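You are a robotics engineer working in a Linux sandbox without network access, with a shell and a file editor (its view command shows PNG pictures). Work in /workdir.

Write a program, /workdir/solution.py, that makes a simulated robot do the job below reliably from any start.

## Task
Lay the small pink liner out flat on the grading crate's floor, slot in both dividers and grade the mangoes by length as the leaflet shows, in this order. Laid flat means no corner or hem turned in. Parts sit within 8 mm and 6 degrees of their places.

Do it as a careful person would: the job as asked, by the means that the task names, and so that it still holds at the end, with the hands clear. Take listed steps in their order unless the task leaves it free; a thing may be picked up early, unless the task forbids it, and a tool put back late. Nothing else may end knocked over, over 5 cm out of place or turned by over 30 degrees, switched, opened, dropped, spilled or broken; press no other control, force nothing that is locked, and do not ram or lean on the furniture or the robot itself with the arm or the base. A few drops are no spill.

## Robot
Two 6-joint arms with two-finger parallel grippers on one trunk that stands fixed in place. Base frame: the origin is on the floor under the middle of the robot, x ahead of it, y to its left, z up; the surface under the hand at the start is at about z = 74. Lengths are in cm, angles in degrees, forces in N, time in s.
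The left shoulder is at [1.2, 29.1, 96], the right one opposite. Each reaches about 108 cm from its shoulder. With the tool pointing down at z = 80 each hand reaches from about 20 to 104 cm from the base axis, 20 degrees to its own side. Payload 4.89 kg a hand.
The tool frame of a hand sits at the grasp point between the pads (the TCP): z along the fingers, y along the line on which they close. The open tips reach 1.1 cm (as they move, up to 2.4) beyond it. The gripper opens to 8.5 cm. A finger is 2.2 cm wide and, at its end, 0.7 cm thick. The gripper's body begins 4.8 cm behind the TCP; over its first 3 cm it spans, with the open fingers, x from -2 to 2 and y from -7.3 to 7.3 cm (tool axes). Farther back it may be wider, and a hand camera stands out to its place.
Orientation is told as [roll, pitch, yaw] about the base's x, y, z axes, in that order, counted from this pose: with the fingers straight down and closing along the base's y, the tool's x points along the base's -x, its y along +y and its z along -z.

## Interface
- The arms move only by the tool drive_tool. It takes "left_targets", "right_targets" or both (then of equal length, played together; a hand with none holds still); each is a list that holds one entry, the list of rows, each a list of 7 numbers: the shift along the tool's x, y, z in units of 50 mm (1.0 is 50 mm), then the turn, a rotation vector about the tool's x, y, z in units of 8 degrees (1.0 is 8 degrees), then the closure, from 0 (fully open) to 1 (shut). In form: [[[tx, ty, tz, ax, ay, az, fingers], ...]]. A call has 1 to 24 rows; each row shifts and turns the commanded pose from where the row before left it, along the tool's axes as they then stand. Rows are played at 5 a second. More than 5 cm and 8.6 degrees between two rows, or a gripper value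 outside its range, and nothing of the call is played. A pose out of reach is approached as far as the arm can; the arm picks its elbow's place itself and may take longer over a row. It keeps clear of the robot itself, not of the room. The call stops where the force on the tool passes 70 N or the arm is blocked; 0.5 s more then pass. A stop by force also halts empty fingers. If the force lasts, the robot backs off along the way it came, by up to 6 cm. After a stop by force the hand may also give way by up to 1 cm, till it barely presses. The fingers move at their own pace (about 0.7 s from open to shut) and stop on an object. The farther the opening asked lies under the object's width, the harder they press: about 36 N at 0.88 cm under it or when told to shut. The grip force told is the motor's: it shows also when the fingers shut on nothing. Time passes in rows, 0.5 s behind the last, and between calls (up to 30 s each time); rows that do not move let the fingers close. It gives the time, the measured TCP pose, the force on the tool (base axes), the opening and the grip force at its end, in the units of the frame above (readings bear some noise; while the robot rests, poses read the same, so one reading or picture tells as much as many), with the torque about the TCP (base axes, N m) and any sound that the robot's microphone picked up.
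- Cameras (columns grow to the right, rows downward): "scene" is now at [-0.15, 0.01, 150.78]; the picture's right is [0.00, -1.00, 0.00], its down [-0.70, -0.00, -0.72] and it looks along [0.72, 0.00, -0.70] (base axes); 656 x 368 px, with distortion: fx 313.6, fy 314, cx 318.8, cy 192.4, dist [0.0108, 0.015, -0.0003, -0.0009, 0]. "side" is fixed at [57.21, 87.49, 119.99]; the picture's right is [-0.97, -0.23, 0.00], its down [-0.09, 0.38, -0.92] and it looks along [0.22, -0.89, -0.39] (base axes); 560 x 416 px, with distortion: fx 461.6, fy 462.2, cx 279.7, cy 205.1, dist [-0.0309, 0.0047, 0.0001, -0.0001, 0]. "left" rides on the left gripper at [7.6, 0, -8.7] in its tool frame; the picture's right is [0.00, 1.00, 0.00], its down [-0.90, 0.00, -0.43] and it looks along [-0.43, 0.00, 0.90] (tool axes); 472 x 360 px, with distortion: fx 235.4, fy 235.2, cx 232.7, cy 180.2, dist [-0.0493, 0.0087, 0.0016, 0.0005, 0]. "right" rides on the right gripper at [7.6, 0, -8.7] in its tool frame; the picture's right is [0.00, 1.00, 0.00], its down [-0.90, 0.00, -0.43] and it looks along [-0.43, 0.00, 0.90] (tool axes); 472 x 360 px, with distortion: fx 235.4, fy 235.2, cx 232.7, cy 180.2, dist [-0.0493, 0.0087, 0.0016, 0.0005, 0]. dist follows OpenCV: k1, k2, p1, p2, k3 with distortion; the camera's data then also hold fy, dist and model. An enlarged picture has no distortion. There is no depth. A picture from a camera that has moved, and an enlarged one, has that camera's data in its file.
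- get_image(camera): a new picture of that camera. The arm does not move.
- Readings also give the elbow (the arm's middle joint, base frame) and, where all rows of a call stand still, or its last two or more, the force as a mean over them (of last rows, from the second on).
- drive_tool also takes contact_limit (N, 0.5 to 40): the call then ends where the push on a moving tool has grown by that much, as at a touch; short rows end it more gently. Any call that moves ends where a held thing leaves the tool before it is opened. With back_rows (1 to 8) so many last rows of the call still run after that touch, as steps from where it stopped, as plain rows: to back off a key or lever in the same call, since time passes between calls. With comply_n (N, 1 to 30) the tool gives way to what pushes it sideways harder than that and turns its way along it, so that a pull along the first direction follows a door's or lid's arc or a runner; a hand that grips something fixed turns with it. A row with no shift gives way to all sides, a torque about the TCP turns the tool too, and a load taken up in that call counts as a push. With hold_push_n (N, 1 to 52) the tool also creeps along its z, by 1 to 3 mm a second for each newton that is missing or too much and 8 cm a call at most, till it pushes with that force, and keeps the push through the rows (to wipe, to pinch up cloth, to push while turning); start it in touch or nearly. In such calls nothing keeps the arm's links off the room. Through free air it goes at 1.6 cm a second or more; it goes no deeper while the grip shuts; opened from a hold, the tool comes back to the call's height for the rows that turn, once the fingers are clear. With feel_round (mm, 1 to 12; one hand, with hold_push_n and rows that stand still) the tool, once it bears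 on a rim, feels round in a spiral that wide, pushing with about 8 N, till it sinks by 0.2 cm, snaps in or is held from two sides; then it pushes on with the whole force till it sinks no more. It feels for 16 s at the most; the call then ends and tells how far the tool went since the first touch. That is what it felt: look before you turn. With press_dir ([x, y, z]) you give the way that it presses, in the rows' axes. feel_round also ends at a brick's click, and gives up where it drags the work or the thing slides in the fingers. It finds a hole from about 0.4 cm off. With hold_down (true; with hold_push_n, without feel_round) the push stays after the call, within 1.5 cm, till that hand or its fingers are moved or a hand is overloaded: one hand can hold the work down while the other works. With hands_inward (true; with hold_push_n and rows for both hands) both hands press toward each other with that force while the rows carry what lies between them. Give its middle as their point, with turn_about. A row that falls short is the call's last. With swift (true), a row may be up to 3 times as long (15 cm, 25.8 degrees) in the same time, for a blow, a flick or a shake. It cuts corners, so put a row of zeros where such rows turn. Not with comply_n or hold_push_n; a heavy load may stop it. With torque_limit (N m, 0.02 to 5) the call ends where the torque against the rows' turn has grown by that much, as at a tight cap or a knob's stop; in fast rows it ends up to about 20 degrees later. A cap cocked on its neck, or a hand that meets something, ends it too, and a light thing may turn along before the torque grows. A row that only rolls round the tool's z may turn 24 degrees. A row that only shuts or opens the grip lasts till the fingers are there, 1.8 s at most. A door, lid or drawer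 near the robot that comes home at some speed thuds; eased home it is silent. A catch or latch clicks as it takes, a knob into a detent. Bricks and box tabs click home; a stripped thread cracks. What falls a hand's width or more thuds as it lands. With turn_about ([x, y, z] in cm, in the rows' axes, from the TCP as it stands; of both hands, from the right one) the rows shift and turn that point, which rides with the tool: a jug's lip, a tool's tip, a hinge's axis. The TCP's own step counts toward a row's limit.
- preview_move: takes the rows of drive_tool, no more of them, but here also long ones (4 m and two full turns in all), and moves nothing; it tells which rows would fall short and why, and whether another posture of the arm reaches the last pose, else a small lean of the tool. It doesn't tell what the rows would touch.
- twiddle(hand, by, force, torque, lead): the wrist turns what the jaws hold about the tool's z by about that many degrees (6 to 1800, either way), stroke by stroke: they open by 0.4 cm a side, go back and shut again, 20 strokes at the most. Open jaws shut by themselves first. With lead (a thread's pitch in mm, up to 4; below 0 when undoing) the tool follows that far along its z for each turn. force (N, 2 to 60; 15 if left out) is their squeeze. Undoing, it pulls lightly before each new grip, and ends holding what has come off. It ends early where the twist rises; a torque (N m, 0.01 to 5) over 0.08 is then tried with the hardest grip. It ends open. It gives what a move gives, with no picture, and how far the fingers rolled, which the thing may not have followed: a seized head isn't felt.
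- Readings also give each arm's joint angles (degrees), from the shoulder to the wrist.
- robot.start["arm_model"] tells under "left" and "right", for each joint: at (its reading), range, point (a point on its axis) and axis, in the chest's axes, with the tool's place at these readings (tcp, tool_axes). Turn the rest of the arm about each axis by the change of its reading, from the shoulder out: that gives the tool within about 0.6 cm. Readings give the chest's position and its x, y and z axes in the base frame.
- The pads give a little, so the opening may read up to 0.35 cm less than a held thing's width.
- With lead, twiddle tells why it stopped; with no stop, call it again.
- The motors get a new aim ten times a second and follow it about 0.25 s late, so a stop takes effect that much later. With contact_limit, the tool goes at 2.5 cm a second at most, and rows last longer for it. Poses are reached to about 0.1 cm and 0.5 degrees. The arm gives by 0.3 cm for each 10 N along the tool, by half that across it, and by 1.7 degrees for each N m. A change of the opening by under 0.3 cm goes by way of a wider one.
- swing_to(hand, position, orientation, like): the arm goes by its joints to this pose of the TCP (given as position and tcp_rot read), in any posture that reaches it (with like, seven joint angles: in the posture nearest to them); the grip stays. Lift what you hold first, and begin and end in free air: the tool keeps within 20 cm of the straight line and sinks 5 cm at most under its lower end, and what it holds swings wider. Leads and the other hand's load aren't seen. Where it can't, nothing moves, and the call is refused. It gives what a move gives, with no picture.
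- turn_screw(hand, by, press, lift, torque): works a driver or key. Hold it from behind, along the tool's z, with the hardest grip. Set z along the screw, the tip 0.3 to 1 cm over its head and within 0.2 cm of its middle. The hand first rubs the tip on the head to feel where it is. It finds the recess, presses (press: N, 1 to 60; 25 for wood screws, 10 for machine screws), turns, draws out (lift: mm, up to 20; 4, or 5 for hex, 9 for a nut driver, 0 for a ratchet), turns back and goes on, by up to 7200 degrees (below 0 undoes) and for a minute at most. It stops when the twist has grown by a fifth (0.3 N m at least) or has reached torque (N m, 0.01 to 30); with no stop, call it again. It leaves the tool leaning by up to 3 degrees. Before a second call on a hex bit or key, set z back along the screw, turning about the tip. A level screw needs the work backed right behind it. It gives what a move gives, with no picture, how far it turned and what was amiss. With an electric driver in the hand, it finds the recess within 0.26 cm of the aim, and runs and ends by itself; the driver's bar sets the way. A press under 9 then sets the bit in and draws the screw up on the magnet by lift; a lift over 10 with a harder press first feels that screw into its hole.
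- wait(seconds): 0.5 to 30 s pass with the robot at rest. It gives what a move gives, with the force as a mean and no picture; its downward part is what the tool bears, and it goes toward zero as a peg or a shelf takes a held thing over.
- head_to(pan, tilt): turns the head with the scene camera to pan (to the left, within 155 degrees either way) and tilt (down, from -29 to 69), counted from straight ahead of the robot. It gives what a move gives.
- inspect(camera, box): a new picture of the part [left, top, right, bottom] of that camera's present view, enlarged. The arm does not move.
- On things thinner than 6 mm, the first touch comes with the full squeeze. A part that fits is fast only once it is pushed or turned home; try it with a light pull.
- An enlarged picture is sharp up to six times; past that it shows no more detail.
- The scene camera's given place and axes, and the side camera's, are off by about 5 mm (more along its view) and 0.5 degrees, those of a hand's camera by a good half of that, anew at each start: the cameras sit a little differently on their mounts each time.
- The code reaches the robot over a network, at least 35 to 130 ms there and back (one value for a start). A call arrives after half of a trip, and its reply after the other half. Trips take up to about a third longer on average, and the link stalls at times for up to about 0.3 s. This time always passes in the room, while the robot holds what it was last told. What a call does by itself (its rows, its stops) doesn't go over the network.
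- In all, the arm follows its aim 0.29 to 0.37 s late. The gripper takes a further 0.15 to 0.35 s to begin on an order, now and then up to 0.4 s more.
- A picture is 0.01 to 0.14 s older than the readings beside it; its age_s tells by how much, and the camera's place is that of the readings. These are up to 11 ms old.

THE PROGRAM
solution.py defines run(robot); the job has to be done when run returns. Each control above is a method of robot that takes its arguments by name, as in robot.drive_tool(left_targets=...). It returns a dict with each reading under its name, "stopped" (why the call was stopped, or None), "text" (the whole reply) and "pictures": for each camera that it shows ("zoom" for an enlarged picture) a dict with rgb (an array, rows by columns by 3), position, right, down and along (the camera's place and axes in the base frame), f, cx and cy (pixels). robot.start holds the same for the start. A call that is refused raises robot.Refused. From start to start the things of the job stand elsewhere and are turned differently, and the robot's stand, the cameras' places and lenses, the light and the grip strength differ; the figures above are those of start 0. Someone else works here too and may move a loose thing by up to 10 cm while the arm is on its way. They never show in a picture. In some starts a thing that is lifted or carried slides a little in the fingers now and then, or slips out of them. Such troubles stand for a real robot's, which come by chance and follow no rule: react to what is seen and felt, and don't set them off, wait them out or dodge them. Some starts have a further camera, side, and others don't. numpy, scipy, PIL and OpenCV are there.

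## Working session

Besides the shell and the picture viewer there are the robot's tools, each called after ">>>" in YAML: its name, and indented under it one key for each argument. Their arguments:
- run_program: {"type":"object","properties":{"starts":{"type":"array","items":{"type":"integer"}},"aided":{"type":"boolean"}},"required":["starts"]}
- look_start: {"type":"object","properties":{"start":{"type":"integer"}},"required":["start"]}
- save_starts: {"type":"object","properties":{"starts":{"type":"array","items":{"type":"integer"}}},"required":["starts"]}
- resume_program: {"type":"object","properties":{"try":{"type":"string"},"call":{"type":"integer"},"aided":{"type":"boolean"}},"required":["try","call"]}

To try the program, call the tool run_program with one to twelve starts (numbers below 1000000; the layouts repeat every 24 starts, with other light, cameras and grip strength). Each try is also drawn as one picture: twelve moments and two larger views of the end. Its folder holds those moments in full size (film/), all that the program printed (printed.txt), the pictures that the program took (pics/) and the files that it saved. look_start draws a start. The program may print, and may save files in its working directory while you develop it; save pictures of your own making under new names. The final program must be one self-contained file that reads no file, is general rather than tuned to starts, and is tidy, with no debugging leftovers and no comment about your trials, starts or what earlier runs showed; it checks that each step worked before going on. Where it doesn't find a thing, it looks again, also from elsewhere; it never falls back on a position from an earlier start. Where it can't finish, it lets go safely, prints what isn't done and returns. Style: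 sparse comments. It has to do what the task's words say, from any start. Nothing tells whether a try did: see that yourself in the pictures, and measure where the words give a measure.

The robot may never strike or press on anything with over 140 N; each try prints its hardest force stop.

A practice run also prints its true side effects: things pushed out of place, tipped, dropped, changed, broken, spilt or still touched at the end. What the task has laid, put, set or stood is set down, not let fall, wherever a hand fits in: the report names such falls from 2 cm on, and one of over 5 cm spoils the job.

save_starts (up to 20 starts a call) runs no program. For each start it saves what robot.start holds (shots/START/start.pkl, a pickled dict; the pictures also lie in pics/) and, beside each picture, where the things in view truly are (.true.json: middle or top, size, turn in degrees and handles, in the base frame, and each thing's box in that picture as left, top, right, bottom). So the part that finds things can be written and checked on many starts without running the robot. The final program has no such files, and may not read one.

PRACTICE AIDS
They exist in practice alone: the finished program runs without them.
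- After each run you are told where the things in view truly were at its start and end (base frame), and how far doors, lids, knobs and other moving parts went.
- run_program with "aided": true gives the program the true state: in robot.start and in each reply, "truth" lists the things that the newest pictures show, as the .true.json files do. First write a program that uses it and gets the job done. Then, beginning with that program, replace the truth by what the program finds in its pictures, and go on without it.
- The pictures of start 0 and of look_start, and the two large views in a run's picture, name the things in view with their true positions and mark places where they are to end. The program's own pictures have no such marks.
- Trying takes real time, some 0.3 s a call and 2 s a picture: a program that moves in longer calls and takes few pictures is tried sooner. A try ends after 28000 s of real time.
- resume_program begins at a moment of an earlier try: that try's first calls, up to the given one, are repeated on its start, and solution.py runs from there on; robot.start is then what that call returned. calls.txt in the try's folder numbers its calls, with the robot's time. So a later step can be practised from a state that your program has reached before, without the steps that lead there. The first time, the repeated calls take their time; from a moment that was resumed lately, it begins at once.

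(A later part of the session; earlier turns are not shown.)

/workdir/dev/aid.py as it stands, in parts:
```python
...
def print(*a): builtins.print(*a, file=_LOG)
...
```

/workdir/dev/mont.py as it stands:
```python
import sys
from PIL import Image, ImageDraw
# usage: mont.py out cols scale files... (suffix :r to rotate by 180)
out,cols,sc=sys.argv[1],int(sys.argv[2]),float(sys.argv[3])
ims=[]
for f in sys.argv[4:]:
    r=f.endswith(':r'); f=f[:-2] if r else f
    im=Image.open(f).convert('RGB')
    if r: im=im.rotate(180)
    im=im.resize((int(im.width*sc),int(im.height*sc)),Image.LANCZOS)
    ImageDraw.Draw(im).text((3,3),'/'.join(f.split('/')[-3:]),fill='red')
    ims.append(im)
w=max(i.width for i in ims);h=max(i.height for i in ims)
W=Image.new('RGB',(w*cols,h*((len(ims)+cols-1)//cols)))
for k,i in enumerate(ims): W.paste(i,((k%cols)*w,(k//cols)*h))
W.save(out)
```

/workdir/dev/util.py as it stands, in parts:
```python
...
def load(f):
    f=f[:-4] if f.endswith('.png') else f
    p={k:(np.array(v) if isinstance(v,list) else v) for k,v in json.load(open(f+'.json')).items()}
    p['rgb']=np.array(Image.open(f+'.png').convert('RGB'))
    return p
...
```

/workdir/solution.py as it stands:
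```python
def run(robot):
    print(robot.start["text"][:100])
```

```bash
cd /workdir; cat > dev/lg.py <<'E'
import pickle,glob,json,cv2,numpy as np
def entries(run):
    L=pickle.load(open(run+'/log.pkl','rb'))
    F=sorted(f for f in glob.glob(run+'/pics/*.png') if '/000_' not in f)
    for l,f in zip(L,F): l['file']=f
    return L
def pic(l):
    p=json.load(open(l['file'][:-4]+'.json')); p['rgb']=cv2.imread(l['file'])[...,::-1].copy(); return p
E
python3 - <<'E'
import sys; sys.path.insert(0,'dev')
from lg import *
import os
L=entries('runs/023_start13'); H=[i for i,l in enumerate(L) if l['tag']=='held']
fs=[L[i]['file']+':r' for i in (H[1],H[1]+1,H[2]-1)]
print(json.load(open(L[H[1]]['file'][:-4]+'.json')))
for i in (H[1],H[1]+1): print([(t['centre'],t['yaw'],t['tilt']) for t in L[i]['truth'] if 'long' in t['name'] or 'divider' in t['name']])
os.system('python3 dev/mont.py dev/m.png 3 1 '+' '.join(fs))
E
```

```text
{'position': [78.17, -22.53, 100.19], 'right': [-0.462, -0.7873, -0.4084], 'down': [-0.8697, 0.312, 0.3824], 'along': [-0.1736, 0.5318, -0.8288], 'f': 235.4, 'cx': 232.7, 'cy': 180.2, 'fy': 235.2, 'dist': [-0.0493, 0.0087, 0.0016, 0.0005, 0], 'model': 'radial', 'age_s': 0.042}
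[([87.9, -18.7, 79.5], -95.0, 0), ([76.2, -17.7, 79.5], -95.0, 0), ([69.2, -39.8, 76.5], 3.0, 6), ([70.4, -9.1, 79.8], 115.0, 127), ([68.8, -24.4, 77.3], -4.0, 5), ([86.4, 10.4, 75.1], -11.0, 0)]
[([87.9, -18.7, 79.5], -95.0, 0), ([76.2, -17.6, 79.5], -95.0, 0), ([69.2, -39.8, 76.5], 3.0, 6), ([68.8, -9.0, 77.3], 139.0, 170), ([68.8, -24.3, 77.3], -4.0, 6), ([86.4, 10.4, 75.1], -11.0, 0)]
```

View /workdir/dev/m.png

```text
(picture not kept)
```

```bash
cd /workdir; cat dev/p1.py dev/aid.py dev/p3.py > solution.py; python3 dev/mont.py dev/m.png 6 0.55 $(for s in $(seq 0 23); do echo shots/$s/pics/000_right.png:r; done)
```

```text
(no output)
```

View /workdir/dev/m.png

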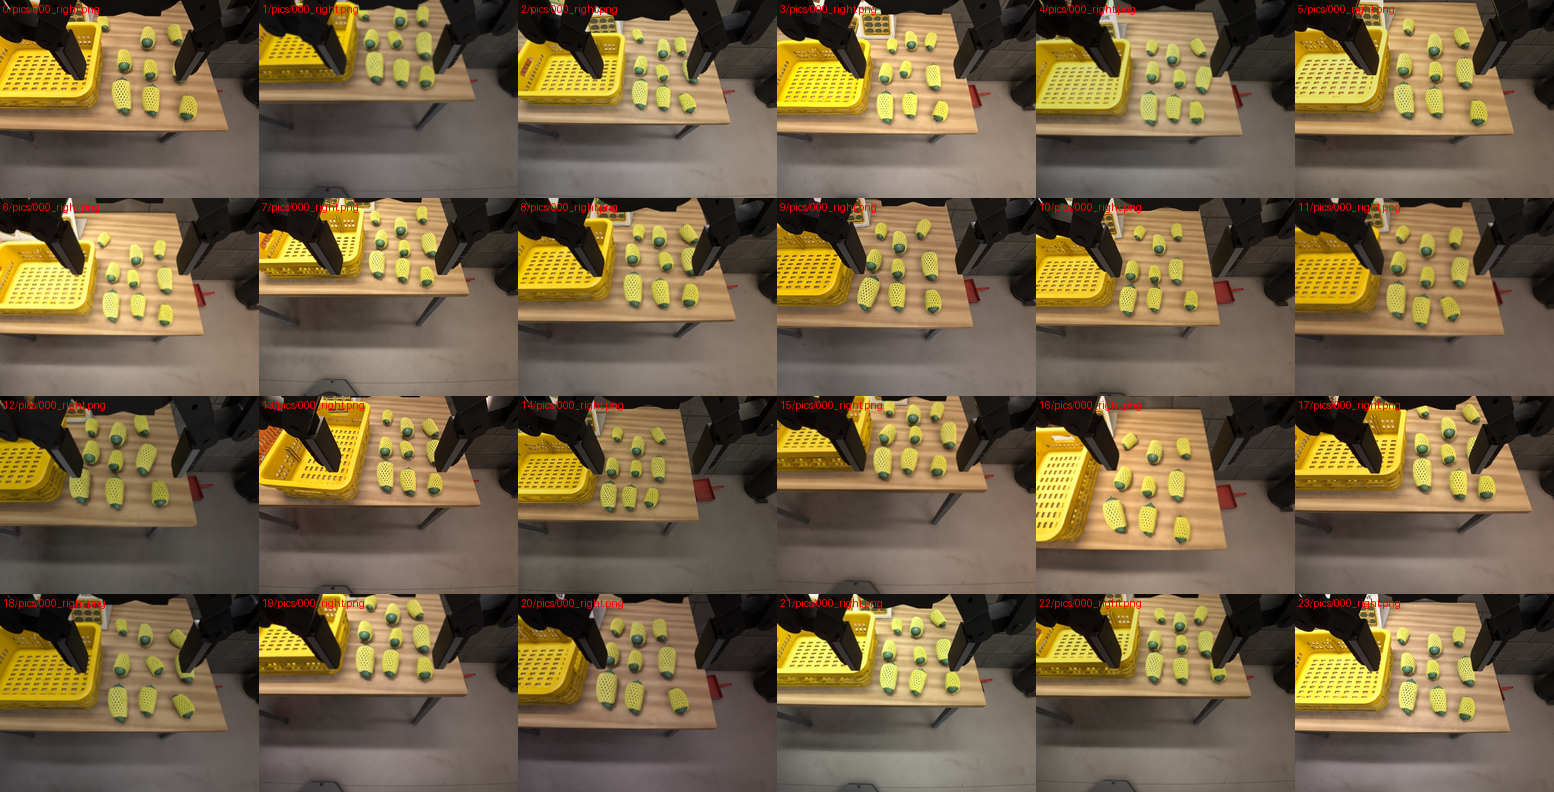

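```bash
cd /workdir; ls; ls dev; wc -l dev/*.py; cat dev/p1.py
```

```text
dev
pics
runs
shots
solution.py
start0
aid.py
ba.py
base.py
cal0_right.npy
e1.py
e2.py
exp.py
g.py
g2.py
g3.py
g4.py
lg.py
m.png
m2.png
mont.py
p1.py
p3.py
pr.sh
sheet0.png
sheet1.png
sum.py
tr.py
util.py
which.py
   52 dev/aid.py
   42 dev/ba.py
   97 dev/base.py
   33 dev/e1.py
   27 dev/e2.py
   43 dev/exp.py
   20 dev/g.py
   15 dev/g2.py
   25 dev/g3.py
   13 dev/g4.py
    8 dev/lg.py
   16 dev/mont.py
  339 dev/p1.py
  316 dev/p3.py
   23 dev/sum.py
   11 dev/tr.py
    9 dev/util.py
    4 dev/which.py
 1093 total
"""Line the grading crate, slot in its two dividers and grade nine mangoes by length.

Lengths are in cm, angles in degrees; poses are 4x4 matrices in the base frame.
"""
from dataclasses import dataclass
from itertools import product

import cv2
import numpy as np
from scipy.optimize import least_squares
from scipy.spatial.transform import Rotation

TABLE, FLOOR, RIM = 74.0, 74.8, 85.0
LINER = (33.0, 21.0)
DIVIDER = (23.6, 0.4, 9.4)
SLOTS = (-3.85, 7.9)
SEATED = FLOOR + DIVIDER[2] / 2 + 0.05
ROWS = (-7.5, 7.7, 0.1)

FULL_OPENING = 8.54
CAMERA = np.array([7.6, 0.0, -8.7])
DOWN = np.diag([-1.0, 1.0, -1.0])
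UP = np.array([0.0, 0.0, 1.0])
SHOULDER = {'left': np.array([6.0, 42.0, 96.0]), 'right': np.array([6.0, -42.0, 96.0])}
REST = {'left': (58.0, 42.0, 105.0), 'right': (52.0, -48.0, 105.0)}
CLEAR = RIM + 7.0


@dataclass(frozen=True)
class Grade:
    name: str
    length: float
    width: float
    height: float
    middle: float
    bay: float


GRADES = (Grade('long', 12.2, 5.8, 5.3, 2.5, -10.85),
          Grade('medium', 10.2, 5.3, 4.9, 2.3, 2.0),
          Grade('short', 8.3, 4.8, 4.5, 2.1, 12.9))


@dataclass(eq=False)
class Mango:
    grade: Grade
    pose: np.ndarray


class Trouble(Exception):
    """A step cannot be finished."""


# ---------------------------------------------------------------- geometry

def turned(axes, angles):
    return Rotation.from_euler(axes, angles, degrees=True).as_matrix()


def frame(position=(0, 0, 0), rotation=np.eye(3)):
    pose = np.eye(4)
    pose[:3, :3], pose[:3, 3] = rotation, position
    return pose


def level(x=0.0, y=0.0, z=0.0, yaw=0.0):
    return frame((x, y, z), turned('z', yaw))


def tool(position, roll=0.0, pitch=0.0, yaw=0.0):
    return frame(position, turned('xyz', (roll, pitch, yaw)) @ DOWN)


def shifted(pose, by):
    return frame(pose[:3, 3] + by, pose[:3, :3])


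def at_height(pose, z):
    return shifted(pose, (z - pose[2, 3]) * UP)


def place(pose, points):
    return np.asarray(points) @ pose[:3, :3].T + pose[:3, 3]


def local(pose, points):
    return (np.asarray(points) - pose[:3, 3]) @ pose[:3, :3]


def wrap(angle, period=360.0):
    return (angle + period / 2) % period - period / 2


def yaw_of(pose):
    return np.degrees(np.arctan2(pose[1, 0], pose[0, 0]))


def apart(a, b, period=360.0):
    """Horizontal distance and difference in yaw between two poses."""
    return np.hypot(*(a[:2, 3] - b[:2, 3])), abs(wrap(yaw_of(a) - yaw_of(b), period))


def unit(v):
    return v / np.linalg.norm(v, axis=-1, keepdims=True)


def box(length, width, height=0.0):
    return np.array(list(product((-0.5, 0.5), repeat=3))) * (length, width, height)


# ---------------------------------------------------------------- reach and clearance

def arm_state(hand, poses):
    """Shoulder-to-wrist distance, heading of the arm and angle of the last joint."""
    axis = poses[..., :3, 2]
    wrist = poses[..., :3, 3] - 24.21 * axis - SHOULDER[hand]
    offset = np.arcsin(np.minimum(1.0, 13.35 / np.hypot(wrist[..., 0], wrist[..., 1])))
    heading = np.arctan2(wrist[..., 1], wrist[..., 0]) + np.sign(SHOULDER[hand][1]) * offset
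    cos, sin = np.cos(heading), np.sin(heading)
    link = unit(np.cross(axis, np.stack([-sin, cos, 0 * sin], -1)))
    joint = wrist - 10.0 * link
    span = np.hypot(joint[..., 0] * cos + joint[..., 1] * sin, joint[..., 2])
    last = np.arctan2(-(poses[..., :3, 1] * link).sum(-1), -(poses[..., :3, 0] * link).sum(-1))
    return span, np.degrees(heading), np.degrees(last)


def reachable(hand, poses):
    span, _, last = arm_state(hand, poses)
    return (span < 80.6) & (np.abs(last) < 170)


def leaning(position, lean, twist):
    """Tool pose turned about the vertical and then leant over by a horizontal rotation vector."""
    return frame(position, Rotation.from_rotvec((*lean, 0), degrees=True).as_matrix() @ turned('z', twist) @ DOWN)


def unwound(hand, pose):
    """Position, lean and twist of a tool pose, the twist within the wrist's own range."""
    lean = np.cross(pose[:3, 2], UP)[:2]
    lean = lean * np.degrees(np.arccos(min(1.0, -pose[2, 2]))) / max(np.linalg.norm(lean), 1e-9)
    twist = yaw_of(DOWN @ leaning((0, 0, 0), lean, 0)[:3, :3].T @ pose[:3, :3] @ DOWN)
    _, heading, last = arm_state(hand, pose)
    return np.r_[pose[:3, 3], lean, heading + last + wrap(twist - heading - last)]


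def fingertip(opening):
    """How far the fingers reach beyond the tool point."""
    return np.sqrt(5.75 ** 2 - (opening / 2 - 0.57) ** 2) - 3.3


def finger_outline(opening):
    """Half depth, y and z along the outside of a finger, from its tip to its knuckle."""
    pad, tip, shut = opening / 2, fingertip(opening), 1 - opening / FULL_OPENING
    finger = [(1.1, pad + out, tip - up) for out, up in ((0, 0), (0.75, 0), (1.0, 1), (1.3, 2))]
    finger += [(1.5, pad + 2.1, tip - 3.5)]
    joint, knuckle = (1.9, pad + 3.15, tip - 4.8), (1.9, 6.8 - 0.7 * shut ** 2, 2.4 * shut - 9.2)
    return np.vstack([finger, np.linspace(joint, knuckle, 4)])


def hand_points(opening):
    points = [(k * half, side * y, z) for half, y, z in finger_outline(opening)
              for k in (-1, 0, 1) for side in (-1, 1)]
    points += [(3.75 * np.cos(a), 3.75 * np.sin(a), z)
               for a in np.linspace(0, 2 * np.pi, 16, endpoint=False) for z in (-7, -10)]
    points += list(product((-5.9, -4.8, 6.3, 7.4, 8.5, 9.5), (-1.4, 1.4), (-8.4,)))
    points += list(product((-5.9, 9.5), (-1.4, 1.4), (-10, -12)))
    return np.array(points)


def rounded_distance(x, y, half_x, half_y, radius):
    dx, dy = np.abs(x) - half_x + radius, np.abs(y) - half_y + radius
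    return np.hypot(np.maximum(dx, 0), np.maximum(dy, 0)) + np.minimum(np.maximum(dx, dy), 0) - radius


def crate_distance(crate, points):
    x, y, z = np.moveaxis(local(crate, points), -1, 0)
    flare = 0.07 * (np.minimum(z, RIM) - RIM)
    inside = rounded_distance(x, y, 18.4 + flare, 12.7 + flare, 2.9)
    outside = rounded_distance(x, y, 20.0, 14.3, 4.5)
    side, above = np.maximum(-inside, outside), z - RIM
    wall = np.hypot(np.maximum(side, 0), np.maximum(above, 0)) + np.minimum(np.maximum(side, above), 0)
    return np.minimum(wall, np.maximum(outside, z - FLOOR))


def divider_distance(pose, points):
    d = np.abs(local(pose, points)) - np.array(DIVIDER) / 2 - (0, 0.25, 0)
    return np.linalg.norm(np.maximum(d, 0), axis=-1) + np.minimum(d.max(-1), 0)


def mango_distance(mango, points):
    grade = mango.grade
    x, y, z = np.moveaxis(local(mango.pose, points), -1, 0)
    x = np.maximum(np.abs(x) - (grade.length - grade.width) / 2, 0)
    return np.sqrt(x ** 2 + y ** 2 + z ** 2) - grade.width / 2


@dataclass
class Obstacles:
    crate: np.ndarray
    dividers: list
    mangoes: list

    def around(self, pose, radius=19.0):
        return Obstacles(self.crate, [d for d in self.dividers if apart(d, pose)[0] < radius + 10],
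                         [m for m in self.mangoes if apart(m.pose, pose)[0] < radius])

    def distance(self, points):
        found = [points[..., 2] - TABLE, crate_distance(self.crate, points)]
        found += [divider_distance(d, points) for d in self.dividers]
        found += [mango_distance(m, points) for m in self.mangoes]
        return np.min(found, axis=0)


def way_out(poses):
    """Upward direction that keeps the open pads sliding in their own plane."""
    across = poses[..., :3, 1]
    return unit(UP - across[..., 2:] * across)


def clearances(hand, poses, opening, obstacles, top):
    """Least gap around the open hand at each pose and on its way up; -1 where out of reach."""
    raised = poses.copy()
    raised[:, 2, 3] = top
    gaps = np.where(reachable(hand, poses) & reachable(hand, raised), np.inf, -1.0)
    shape, outward = hand_points(opening), way_out(poses)
    for lift, along in ((0, UP), (2, outward), (4.5, outward), (2.5, UP), (5, UP)):
        live = gaps > 0
        if live.any():
            origins = (poses[:, :3, 3] + lift * along)[live]
            points = shape @ poses[live, :3, :3].transpose(0, 2, 1) + origins[:, None]
            gaps[live] = np.minimum(gaps[live], obstacles.distance(points).min(1))
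    return gaps


def mango_grasps(grade):
    """Tool poses in a mango's own frame, with a cost for straying from the plain one."""
    poses, costs = [], []
    tip = fingertip(grade.width - 0.3)
    for flip, roll, pitch, depth in product((0, 180), range(-24, 25, 4), range(-48, 49, 6), (1.1, 0.7)):
        if abs(roll) < 12 or abs(pitch) < 25:
            rotation = turned('yxz', (pitch, roll, flip)) @ DOWN
            poses.append(frame((depth - tip) * rotation[:, 2], rotation))
            costs.append(0.004 * (abs(roll) + abs(pitch)) + 0.15 * (1.1 - depth))
    return np.array(poses), np.array(costs)


def divider_grasps():
    poses, costs = [], []
    for flip, pitch, along in product((0, 180), range(-25, 26, 5), range(-4, 5)):
        poses.append(frame((along, 0, DIVIDER[2] / 2 - 0.4), turned('yz', (pitch, flip)) @ DOWN))
        costs.append(0.006 * abs(pitch) + 0.04 * abs(along))
    return np.array(poses), np.array(costs)


def view_pose(hand, target, distance, yaws):
    """A reachable pose that puts the hand's camera as nearly as may be above the target."""
    back = unit((SHOULDER[hand] - target) * (1, 1, 0))
    for lean, yaw in product(range(0, 52, 3), yaws):
        tipped = Rotation.from_rotvec(lean * np.cross(UP, back), degrees=True).as_matrix()
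        rotation = tipped @ turned('yz', (10, yaw)) @ DOWN
        pose = frame(target + distance * tipped @ UP - rotation @ CAMERA, rotation)
        pose = shifted(pose, max(0.0, CLEAR - 1 - pose[2, 3]) * UP)
        if reachable(hand, pose):
            return pose
    raise Trouble('a place to look from is out of reach')


# ---------------------------------------------------------------- arms

class Arms:
    def __init__(self, robot):
        self.robot, self.state = robot, robot.start
        self.asked = {hand: min(self.width(hand), FULL_OPENING) for hand in SHOULDER}

    def pose(self, hand):
        return tool(self.state[hand + '_position'], *self.state[hand + '_tcp_rot'])

    def width(self, hand):
        return self.state[hand + '_gripper_width']

    def stations(self, hand, way, step, turn):
        here, opening, stations = self.pose(hand), self.asked[hand], []
        for leg in way:
            goal, wanted, least = (*leg, 1)[:3] if isinstance(leg, tuple) else (leg, None, 1)
            goal = here if goal is None else goal
            opening = opening if wanted is None else wanted
            start, end = unwound(hand, here), unwound(hand, goal)
            count = max(least, np.linalg.norm((end - start)[:3]) / step, np.linalg.norm((end - start)[3:]) / turn)
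            stations += [(leaning(v[:3], v[3:5], v[5]), opening)
                         for v in np.linspace(start, end, int(np.ceil(count)) + 1)[1:]]
            here = goal
        return stations

    def move(self, hand, *way, step=4.0, turn=6.5, **limits):
        """Follow poses or (pose, opening[, least rows]); True unless the arm was stopped."""
        stations = self.stations(hand, way, step, turn)
        for first in range(0, len(stations), 24):
            here, rows = self.pose(hand), []
            for pose, opening in stations[first:first + 24]:
                change = np.linalg.inv(here) @ pose
                shift, spin = change[:3, 3], Rotation.from_matrix(change[:3, :3]).as_rotvec(degrees=True)
                if np.linalg.norm(shift) > 4.99 or np.linalg.norm(spin) > 8.5:
                    return False
                rows.append([float(v) for v in (*shift / 5, *spin / 8, np.clip(1 - opening / FULL_OPENING, 0, 1))])
                here = pose
            self.state = self.robot.drive_tool(**{hand + '_targets': [rows]}, **limits)
            self.asked[hand] = opening
            if self.state['stopped'] or 'reach' in self.state['text'] or 'body' in self.state['text']: print('  !', self.state['text'][:200].replace('\n', ' '), '| goal', here[:3, 3].round(1))
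            if self.state['stopped']:
                return False
        return True

    def grip(self, hand, opening):
        self.move(hand, (None, opening, 3))
        return self.width(hand)

    def miss(self, hand, goal):
        return np.linalg.norm(self.pose(hand)[:3, 3] - goal[:3, 3])

    def travel(self, hand, goal, opening=None, above=CLEAR, step=4.0):
        """Go up, across and down to a pose; True if it was reached."""
        here = self.pose(hand)
        way = [at_height(here, above)] if here[2, 3] < above - 1.5 else []
        way += [(at_height(goal, max(above, goal[2, 3])), opening), (goal, None, 2)]
        if not self.move(hand, *way, step=step):
            return False
        if self.miss(hand, goal) > 0.3:
            self.move(hand, (goal, None, 2))
        return self.miss(hand, goal) < 1.0

    def touch(self, hand, goal, force, step=0.5):
        """Move toward a pose till something is felt; gives the way that is left."""
        self.move(hand, goal, step=step, contact_limit=force)
        return self.miss(hand, goal)

    def rest(self, hand):
        goal = tool(REST[hand])
        if self.miss(hand, goal) > 1.0:
            self.travel(hand, goal, FULL_OPENING, above=CLEAR + 4)
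```

```bash
cd /workdir; cat dev/p3.py; cat dev/aid.py
```

```text
# ---------------------------------------------------------------- the job

class Job:
    def __init__(self, robot):
        self.arms = Arms(robot)
        self.eyes = Eyes(robot, self.arms)
        self.crate = None
        self.dividers = []
        self.mangoes = []
        self.spots = []

    def obstacles(self, without=None):
        return Obstacles(self.crate, [d for d in self.dividers if d is not without],
                         [m for m in self.mangoes if m is not without])

    def use(self, hand):
        self.arms.rest('left' if hand == 'right' else 'right')

    def look(self, hand, target, distance, yaws=(0,), tag=''):
        self.use(hand)
        if not self.arms.travel(hand, view_pose(hand, np.asarray(target, float), distance, yaws), FULL_OPENING):
            raise Trouble('the arm was held up on its way to look')
        return self.eyes.picture(hand, tag)

    def across(self):
        """Hand yaws that lay the crate's length across the picture, the handier one first."""
        yaw = wrap(yaw_of(self.crate) + 90, 180)
        return (yaw,) if abs(yaw) < 60 else (yaw, yaw + 180)

    # ---- crate

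    def find_crate(self):
        for hand in SHOULDER:
            self.arms.rest(hand)
        self.crate = self.eyes.rough_crate()
        middle = place(self.crate, (0, 0, FLOOR))
        yaw = self.across()[0]
        views = [('left', self.look('left', middle, distance, (yaw + turn,), 'cal'))
                 for distance, turn in ((36, 0), (26, -70))]
        views += [('right', self.look('right', middle, distance, (yaw + turn,), 'cal'))
                  for distance, turn in ((26, -70), (26, 70), (38, 0))]
        self.crate = self.eyes.calibrate(views, self.crate)

    def check_crate(self):
        picture = self.look('right', place(self.crate, (0, 0, FLOOR)), 40, self.across(), 'crate')
        self.crate = self.eyes.crate(picture, self.crate)
        return picture

    # ---- liner

    def slide(self, hand, sheet, goal, surface):
        """Press on the middle of the sheet with both fingertips and slide it to the goal."""
        turn = wrap(yaw_of(goal) - yaw_of(sheet), 180)
        yaw = wrap(yaw_of(sheet), 90)
        above = tool((*sheet[:2, 3], surface + 3), yaw=yaw)
        self.arms.travel(hand, above, FULL_OPENING)
        self.arms.touch(hand, at_height(above, surface), 2)
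        end = tool((*goal[:2, 3], self.arms.pose(hand)[2, 3]), yaw=yaw + turn)
        self.arms.move(hand, (None, None, 2), (end, None, 4), (None, None, 2), step=1.0, turn=3, hold_push_n=3)
        self.arms.move(hand, shifted(self.arms.pose(hand), 4 * UP), step=1.5)

    def lay_liner(self):
        arms = self.arms
        sheet = self.eyes.rough_liner()
        picture = self.look('left', place(sheet, (-8, 0, 0)), 36, tag='liner')
        sheet = self.eyes.liner(picture, sheet)
        edge = self.eyes.table_edge(picture, sheet)
        self.slide('left', sheet, edge @ level(LINER[0] / 2 - 6.0), TABLE)
        picture = self.look('left', place(edge, (3, 0, 0)), 34, tag='slid')
        sheet = self.eyes.liner(picture, sheet)
        hem = at_height(sheet @ level(-LINER[0] / 2), 0)

        def jaws(x, z, tilt=47):
            return hem @ tool((x, 0, z), -tilt, 0, 90)

        arms.travel('left', jaws(2, TABLE + 14, 20), 7.0)
        arms.move('left', jaws(0.2, TABLE + 6), jaws(0.2, TABLE + 1))
        arms.move('left', jaws(4, TABLE + 1), step=1.0)
        arms.move('left', *[(jaws(4 - 2.3 * k, TABLE + 1 + 1.6 * k), 7 * (1 - k)) for k in np.linspace(0.1, 1, 10)],
                  (None, 0, 3))
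        self.eyes.picture('left', 'scooped')
        arms.move('left', jaws(4, TABLE + 12), jaws(10, TABLE + 24, 40), jaws(16, TABLE + 44, 35), step=2.0)
        lane = at_height(self.crate, FLOOR)
        if lane[:2, 0] @ (1, -1) < 0:
            lane = lane @ level(yaw=180)

        def over(x, z, tilt, y=0.0):
            return lane @ tool((x, y, z), -tilt, 0, 90)

        arms.move('left', over(-9, 43, 37, -1), (None, None, 3), step=2.0, turn=4)
        self.eyes.picture('left', 'hang')
        arms.move('left', over(-4, 35.5, 37, -1), over(0, 30.5, 37, -1), over(-8, 28, 40, -1), over(-14, 24, 44, -0.5),
                  over(-15.5, 19, 50), over(-11.8, 12.8, 55), step=1.2)
        arms.move('left', (over(-11.8, 12.8, 48), 2.5, 3), (over(-11.8, 12.8, 30), 6.0, 4),
                  (over(-12.2, 13, 0), FULL_OPENING), (None, None, 2), over(-12.2, 18, 0), step=1.0, turn=4)
        for _ in range(3):
            picture = self.check_crate()
            goal = at_height(self.crate, FLOOR)
            sheet = self.eyes.liner(picture, goal)
            off, askew = apart(sheet, goal, 180)
            if off < 0.3 and askew < 1:
                break
            self.slide('right', sheet, goal, FLOOR)

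    # ---- dividers

    def slot(self, index):
        return self.crate @ level(SLOTS[index], 0, SEATED, 90)

    def divider_grasp(self, hand, source, goal):
        grasps, costs = divider_grasps()
        obstacles = self.obstacles(source)
        top = CLEAR + 4.5
        taking = clearances(hand, source @ grasps, 2.4, obstacles, top)
        options = []
        for end in (goal, goal @ level(yaw=180)):
            gaps = np.minimum(taking, clearances(hand, end @ grasps, 2.4, obstacles, top))
            wrist = np.abs(arm_state(hand, source @ grasps)[2]) + np.abs(arm_state(hand, end @ grasps)[2])
            scores = np.where(gaps > 0.1, np.minimum(gaps, 0.4) - costs - 0.0005 * wrist, -np.inf)
            options.append((scores.max(), grasps[scores.argmax()], end))
        score, grasp, end = max(options, key=lambda option: option[0])
        return (grasp, end) if np.isfinite(score) else None

    def move_divider(self, hand, index, slot):
        arms = self.arms
        self.use(hand)
        source = self.dividers[index]
        grasp, goal = self.divider_grasp(hand, source, self.slot(slot))
        arms.travel(hand, shifted(source @ grasp, 6 * UP), 2.4)
        source = self.eyes.divider(self.eyes.picture(hand, 'divnear'), source)
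        arms.move(hand, shifted(source @ grasp, 3 * UP), step=2)
        arms.touch(hand, source @ grasp, 5, step=1.0)
        print('divider grip', arms.grip(hand, 0))
        high = RIM + DIVIDER[2] / 2 + 2
        arms.move(hand, at_height(source, high) @ grasp, step=1.5)
        arms.travel(hand, at_height(goal, high) @ grasp, step=3)
        self.eyes.picture(hand, 'divheld')
        other = 'left' if hand == 'right' else 'right'
        facing = goal[:3, 1] * np.sign(goal[:2, 1] @ (SHOULDER[other] - goal[:3, 3])[:2])
        if abs(facing[1]) > 0.7:
            yaw = np.degrees(np.arctan2(-facing[1], -facing[0]))
            spy = tool(at_height(goal, high + 6)[:3, 3] + 27 * facing + (-6, 0, 0), 0, -45, yaw)
            if reachable(other, spy):
                arms.travel(other, spy)
                self.eyes.picture(other, 'divside')
        self.eyes.picture('scene', 'divscene')
        left = arms.touch(hand, shifted(goal, -0.4 * UP) @ grasp, 6)
        print('divider left', left, arms.state[hand + '_force'])
        arms.grip(hand, 2.4)
        arms.move(hand, shifted(arms.pose(hand), 8 * UP), step=2)
        self.dividers[index] = self.eyes.divider(self.eyes.picture(hand, 'divin'), goal)

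    def slot_dividers(self):
        rough = self.eyes.rough_dividers()
        picture = self.look('left', rough, 36, tag='holder')
        self.dividers = self.eyes.dividers(picture)
        order = sorted((0, 1), key=lambda k: -arm_state('left', self.slot(k) @ tool((0, 0, 0)))[0])
        far, near = order
        self.check_crate()
        if self.divider_grasp('left', self.dividers[0], self.slot(far)):
            self.move_divider('left', 0, far)
        else:
            self.move_divider('left', 0, near)
            self.check_crate()
            self.move_divider('right', 0, far)
        self.check_crate()
        self.move_divider('left', 1, near)
        self.check_crate()

    # ---- mangoes

    def berth(self, grade, y):
        return self.crate @ level(grade.bay, y, FLOOR + grade.middle + 0.05)

    def in_crate(self, pose):
        x, y, _ = local(self.crate, pose[:3, 3])
        return abs(x) < 18.4 and abs(y) < 12.7

    def opening(self, grade, pose):
        return grade.width + (0.5 if self.in_crate(pose) else 1.0)

    def free_spots(self, mango):
        """A few poses on the table with room for the mango to be set down and taken anew."""
        grade, others = mango.grade, self.obstacles(mango)
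        spine = np.outer(np.linspace(-0.5, 0.5, 5), (grade.length - grade.width, 0, 0))
        found = []
        for turn in (0, 90, -90):
            poses = [level(*spot, TABLE + grade.middle, yaw_of(mango.pose) + turn) for spot in self.spots]
            gaps = [others.distance(at_height(pose, TABLE + 4)[:3, 3] + spine @ pose[:3, :3].T).min() for pose in poses]
            ranked = sorted(zip(gaps, poses), key=lambda pair: -pair[0])
            found += [pose for gap, pose in ranked[:2] if gap > grade.width / 2 + 0.6]
        return found

    def route(self, mango, row):
        """Value and first hop (hand, grasp, goal) of the best way to bring a mango to its row."""
        grade, others = mango.grade, self.obstacles(mango)
        grasps, costs = mango_grasps(grade)
        known = {}

        def gaps(hand, pose):
            if (hand, id(pose)) not in known:
                known[hand, id(pose)] = clearances(hand, pose @ grasps, self.opening(grade, pose),
                                                   others.around(pose), CLEAR)
            return known[hand, id(pose)]

        def hop(source, goal):
            options = []
            for hand in ('right', 'left'):
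                gap = np.minimum(gaps(hand, source), gaps(hand, goal))
                wrist = np.abs(arm_state(hand, source @ grasps)[2]) + np.abs(arm_state(hand, goal @ grasps)[2])
                value = np.where(gap > 0.05, np.minimum(gap, 0.5) - 0.75 - costs - 0.0002 * wrist, -np.inf)
                options.append((value.max() - 0.05 * (hand == 'left'), (hand, grasps[value.argmax()], goal)))
            return max(options, key=lambda option: option[0])

        def chain(*poses):
            hops = [hop(a, b) for a, b in zip(poses, poses[1:])]
            return sum(value for value, _ in hops), hops[0][1]

        goal = self.berth(grade, row)
        stage = self.berth(grade, 0.55 * row)
        routes = [chain(mango.pose, goal)]
        if abs(row) > 1 and apart(mango.pose, stage)[0] > 1.5:
            routes.append(chain(mango.pose, stage, goal))
        if max(value for value, _ in routes) < -0.8:
            for spot in self.free_spots(mango):
                routes += [chain(mango.pose, spot, goal), chain(mango.pose, spot, stage, goal)]
        return max(routes, key=lambda route: route[0])

    def carry_mango(self, mango, hand, grasp, goal):
        arms, grade = self.arms, mango.grade
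        self.use(hand)
        taking = mango.pose @ grasp
        outward = way_out(taking)
        arms.travel(hand, shifted(taking, 9 * outward), self.opening(grade, mango.pose))
        self.eyes.picture(hand, 'near')
        left = arms.touch(hand, taking, 4, step=1.0)
        width = arms.grip(hand, grade.width - 0.8)
        print(' take', round(left, 2), width, arms.state[hand + '_gripper_force'], arms.state[hand + '_force'])
        putting = goal @ grasp
        if self.in_crate(mango.pose) and apart(mango.pose, goal)[0] < 5:
            arms.move(hand, shifted(taking, UP), shifted(putting, UP), step=1.0)
        else:
            arms.move(hand, shifted(taking, 3 * UP), step=1.5)
            arms.travel(hand, at_height(putting, CLEAR), step=3)
        self.eyes.picture(hand, 'held')
        left = arms.touch(hand, shifted(putting, -0.3 * UP), 2.5)
        print(' put', round(left, 2), arms.width(hand), arms.state[hand + '_force'])
        arms.grip(hand, self.opening(grade, goal))
        here = arms.pose(hand)
        arms.move(hand, shifted(here, 5 * way_out(here)), step=1.5)
        mango.pose = goal

    def look_into_bay(self, grade):
        yaw = yaw_of(self.crate)
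        picture = self.look('right', self.berth(grade, 0)[:3, 3], 28, (yaw, yaw + 180), 'bay')
        self.crate = self.eyes.crate(picture, self.crate)
        self.eyes.mangoes(picture, self)

    def survey(self):
        for target in self.eyes.rough_mangoes():
            self.eyes.mangoes(self.look('right', target, 36, tag='survey'), self)
        self.spots = [m.pose[:2, 3] for m in self.mangoes if reachable('right', tool((*m.pose[:2, 3], CLEAR)))]

    def sits(self, mango, row, shift=0.4, turn=3.5):
        off, askew = apart(mango.pose, self.berth(mango.grade, row))
        return off < shift and askew < turn

    def fill_bay(self, grade):
        for _ in range(9):
            own = [m for m in self.mangoes if m.grade is grade]
            rows = [row for row in ROWS if not any(self.sits(m, row) for m in own)]
            loose = [m for m in own if not any(self.sits(m, row) for row in ROWS)]
            if not rows:
                return
            inside = [m for m in loose if self.in_crate(m.pose)]
            if inside:
                mango = inside[0]
                pairs = [(mango, min(rows, key=lambda row: apart(mango.pose, self.berth(grade, row))[0]))]
            else:
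                pairs = list(product(loose, [row for row in rows if abs(row) > 1] or rows))
            (value, (hand, grasp, goal)), mango = max(((self.route(m, row), m) for m, row in pairs),
                                                      key=lambda option: option[0][0])
            print(grade.name, mango.pose[:2, 3].round(1), round(value, 2), hand, Rotation.from_matrix(grasp[:3, :3] @ DOWN).as_euler('yxz', degrees=True).round(), '->', local(self.crate, goal[:3, 3]).round(1))
            if not np.isfinite(value):
                raise Trouble(f'no way to bring a {grade.name} mango to its place')
            if not self.in_crate(mango.pose):
                self.eyes.mangoes(self.look('right', mango.pose[:3, 3], 24, (wrap(yaw_of(mango.pose), 180),), 'mango'), self)
            self.carry_mango(mango, hand, grasp, goal)
            if self.in_crate(goal):
                self.look_into_bay(grade)
            else:
                self.eyes.mangoes(self.look('right', mango.pose[:3, 3], 24, tag='mango'), self)
            print(' now', local(self.crate, mango.pose[:3, 3]).round(2), round(wrap(yaw_of(mango.pose) - yaw_of(self.crate)), 1), self.eyes.tilt(mango), 'crate', self.crate[:2, 3].round(2))

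    def grade_mangoes(self):
        self.survey()
        for grade in GRADES:
            self.fill_bay(grade)


def run(robot):
    job = Job(robot)
    try:
        job.find_crate()
        job.lay_liner()
        job.slot_dividers()
        job.grade_mangoes()
        job.check_crate()
    except Trouble as trouble:
        print('Not done:', trouble)
    finally:
        job.eyes.dump()
    for hand in SHOULDER:
        job.arms.rest(hand)


import pickle, builtins
_LOG = open('log.txt', 'w', buffering=1) if __name__ != 'solution' else None
def print(*a): builtins.print(*a, file=_LOG)
class Eyes:
    def __init__(self, robot, arms):
        self.robot, self.arms, self.log = robot, arms, []
        self.truth = robot.start['truth']
    def picture(self, camera, tag='', box=None):
        r = self.robot.inspect(camera=camera, box=box) if box else self.robot.get_image(camera=camera)
        p = dict(r['pictures']['zoom' if box else camera]); p['truth'] = r['truth']
        self.log.append(dict(tag=tag, camera=camera, truth=r['truth'], tools={h: self.arms.pose(h) for h in SHOULDER}, widths={h: self.arms.width(h) for h in SHOULDER}, position=p['position']))
        return p
    def dump(self):
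        pickle.dump(self.log, open('log.pkl', 'wb'))
    def named(self, p, name): return [t for t in p['truth'] if name in t['name'] and 'centre' in t]
    def rough_crate(self):
        self.scene = self.picture('scene', 'scene')
        p = self.scene
        P = np.array([t['centre'] for t in p['truth'] if 'centre' in t and 'leaflet' not in t['name']]) - p['position']
        uv = np.c_[P @ p['right'], P @ p['down']] / (P @ p['along'])[:, None] * p['f'] + (p['cx'], p['cy'])
        self.picture('scene', 'zoom', [int(v) for v in (*np.maximum(uv.min(0) - 55, 0), *np.minimum(uv.max(0) + 55, (655, 367)))])
        return self.crate(self.scene, None)
    def crate(self, p, prior):
        t = [t for t in p['truth'] if t['name'] == "grading crate's floor"]
        return level(*t[0]['top'][:2], 0, t[0]['yaw']) if t else prior
    def calibrate(self, views, prior): return self.crate(views[-1][1], prior)
    def rough_liner(self): return self.liner(self.scene, level(z=TABLE))
    def liner(self, p, prior):
        K = np.array(self.named(p, 'liner')[0]['own_corners']); d = K[1] + K[2] - K[0] - K[3]
        print('liner', K.tolist(), self.named(p, 'liner')[0]['top_z'], self.named(p, 'liner')[0]['lies_open'])
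        return level(*K.mean(0)[:2], prior[2, 3], np.degrees(np.arctan2(d[1], d[0])))
    def table_edge(self, p, sheet): return level(59 if sheet[0, 3] < 82.5 else 64, sheet[1, 3], TABLE)
    def liner_tip(self, p, pose):
        K = np.array(self.named(p, 'liner')[0]['own_corners']); return (K[1] + K[2]) / 2
    def rough_dividers(self): return np.mean([t['centre'] for t in self.named(self.scene, 'crate divider')], 0)
    def dividers(self, p): return [level(*t['centre'], t['yaw']) for t in self.named(p, 'crate divider')]
    def divider(self, p, prior):
        d = min(self.dividers(p), key=lambda d: apart(d, prior)[0])
        print('divider', d[:3, 3], yaw_of(d))
        return d if apart(d, prior)[1] < 90 else d @ level(yaw=180)
    def rough_mangoes(self):
        P = np.array([t['centre'] for t in self.named(self.scene, 'mango')]); lo, hi = P.min(0), P.max(0)
        return [np.array([x, (lo[1] + hi[1]) / 2, 76.3]) for x in (lo[0] + 5, (lo[0] + hi[0]) / 2 + 3, hi[0] - 1)]
    def mangoes(self, p, job):
        for t in self.named(p, 'mango'):
            g = [g for g in GRADES if t['name'].startswith(g.name)][0]; T = level(*t['centre'], t['yaw'])
            m = [m for m in job.mangoes if m.grade is g and apart(m.pose, T)[0] < 3.5]
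            if not m: m = [Mango(g, T)]; job.mangoes += m
            m[0].pose = T; m[0].tilt = t['tilt']
    def tilt(self, m): return m.tilt
```

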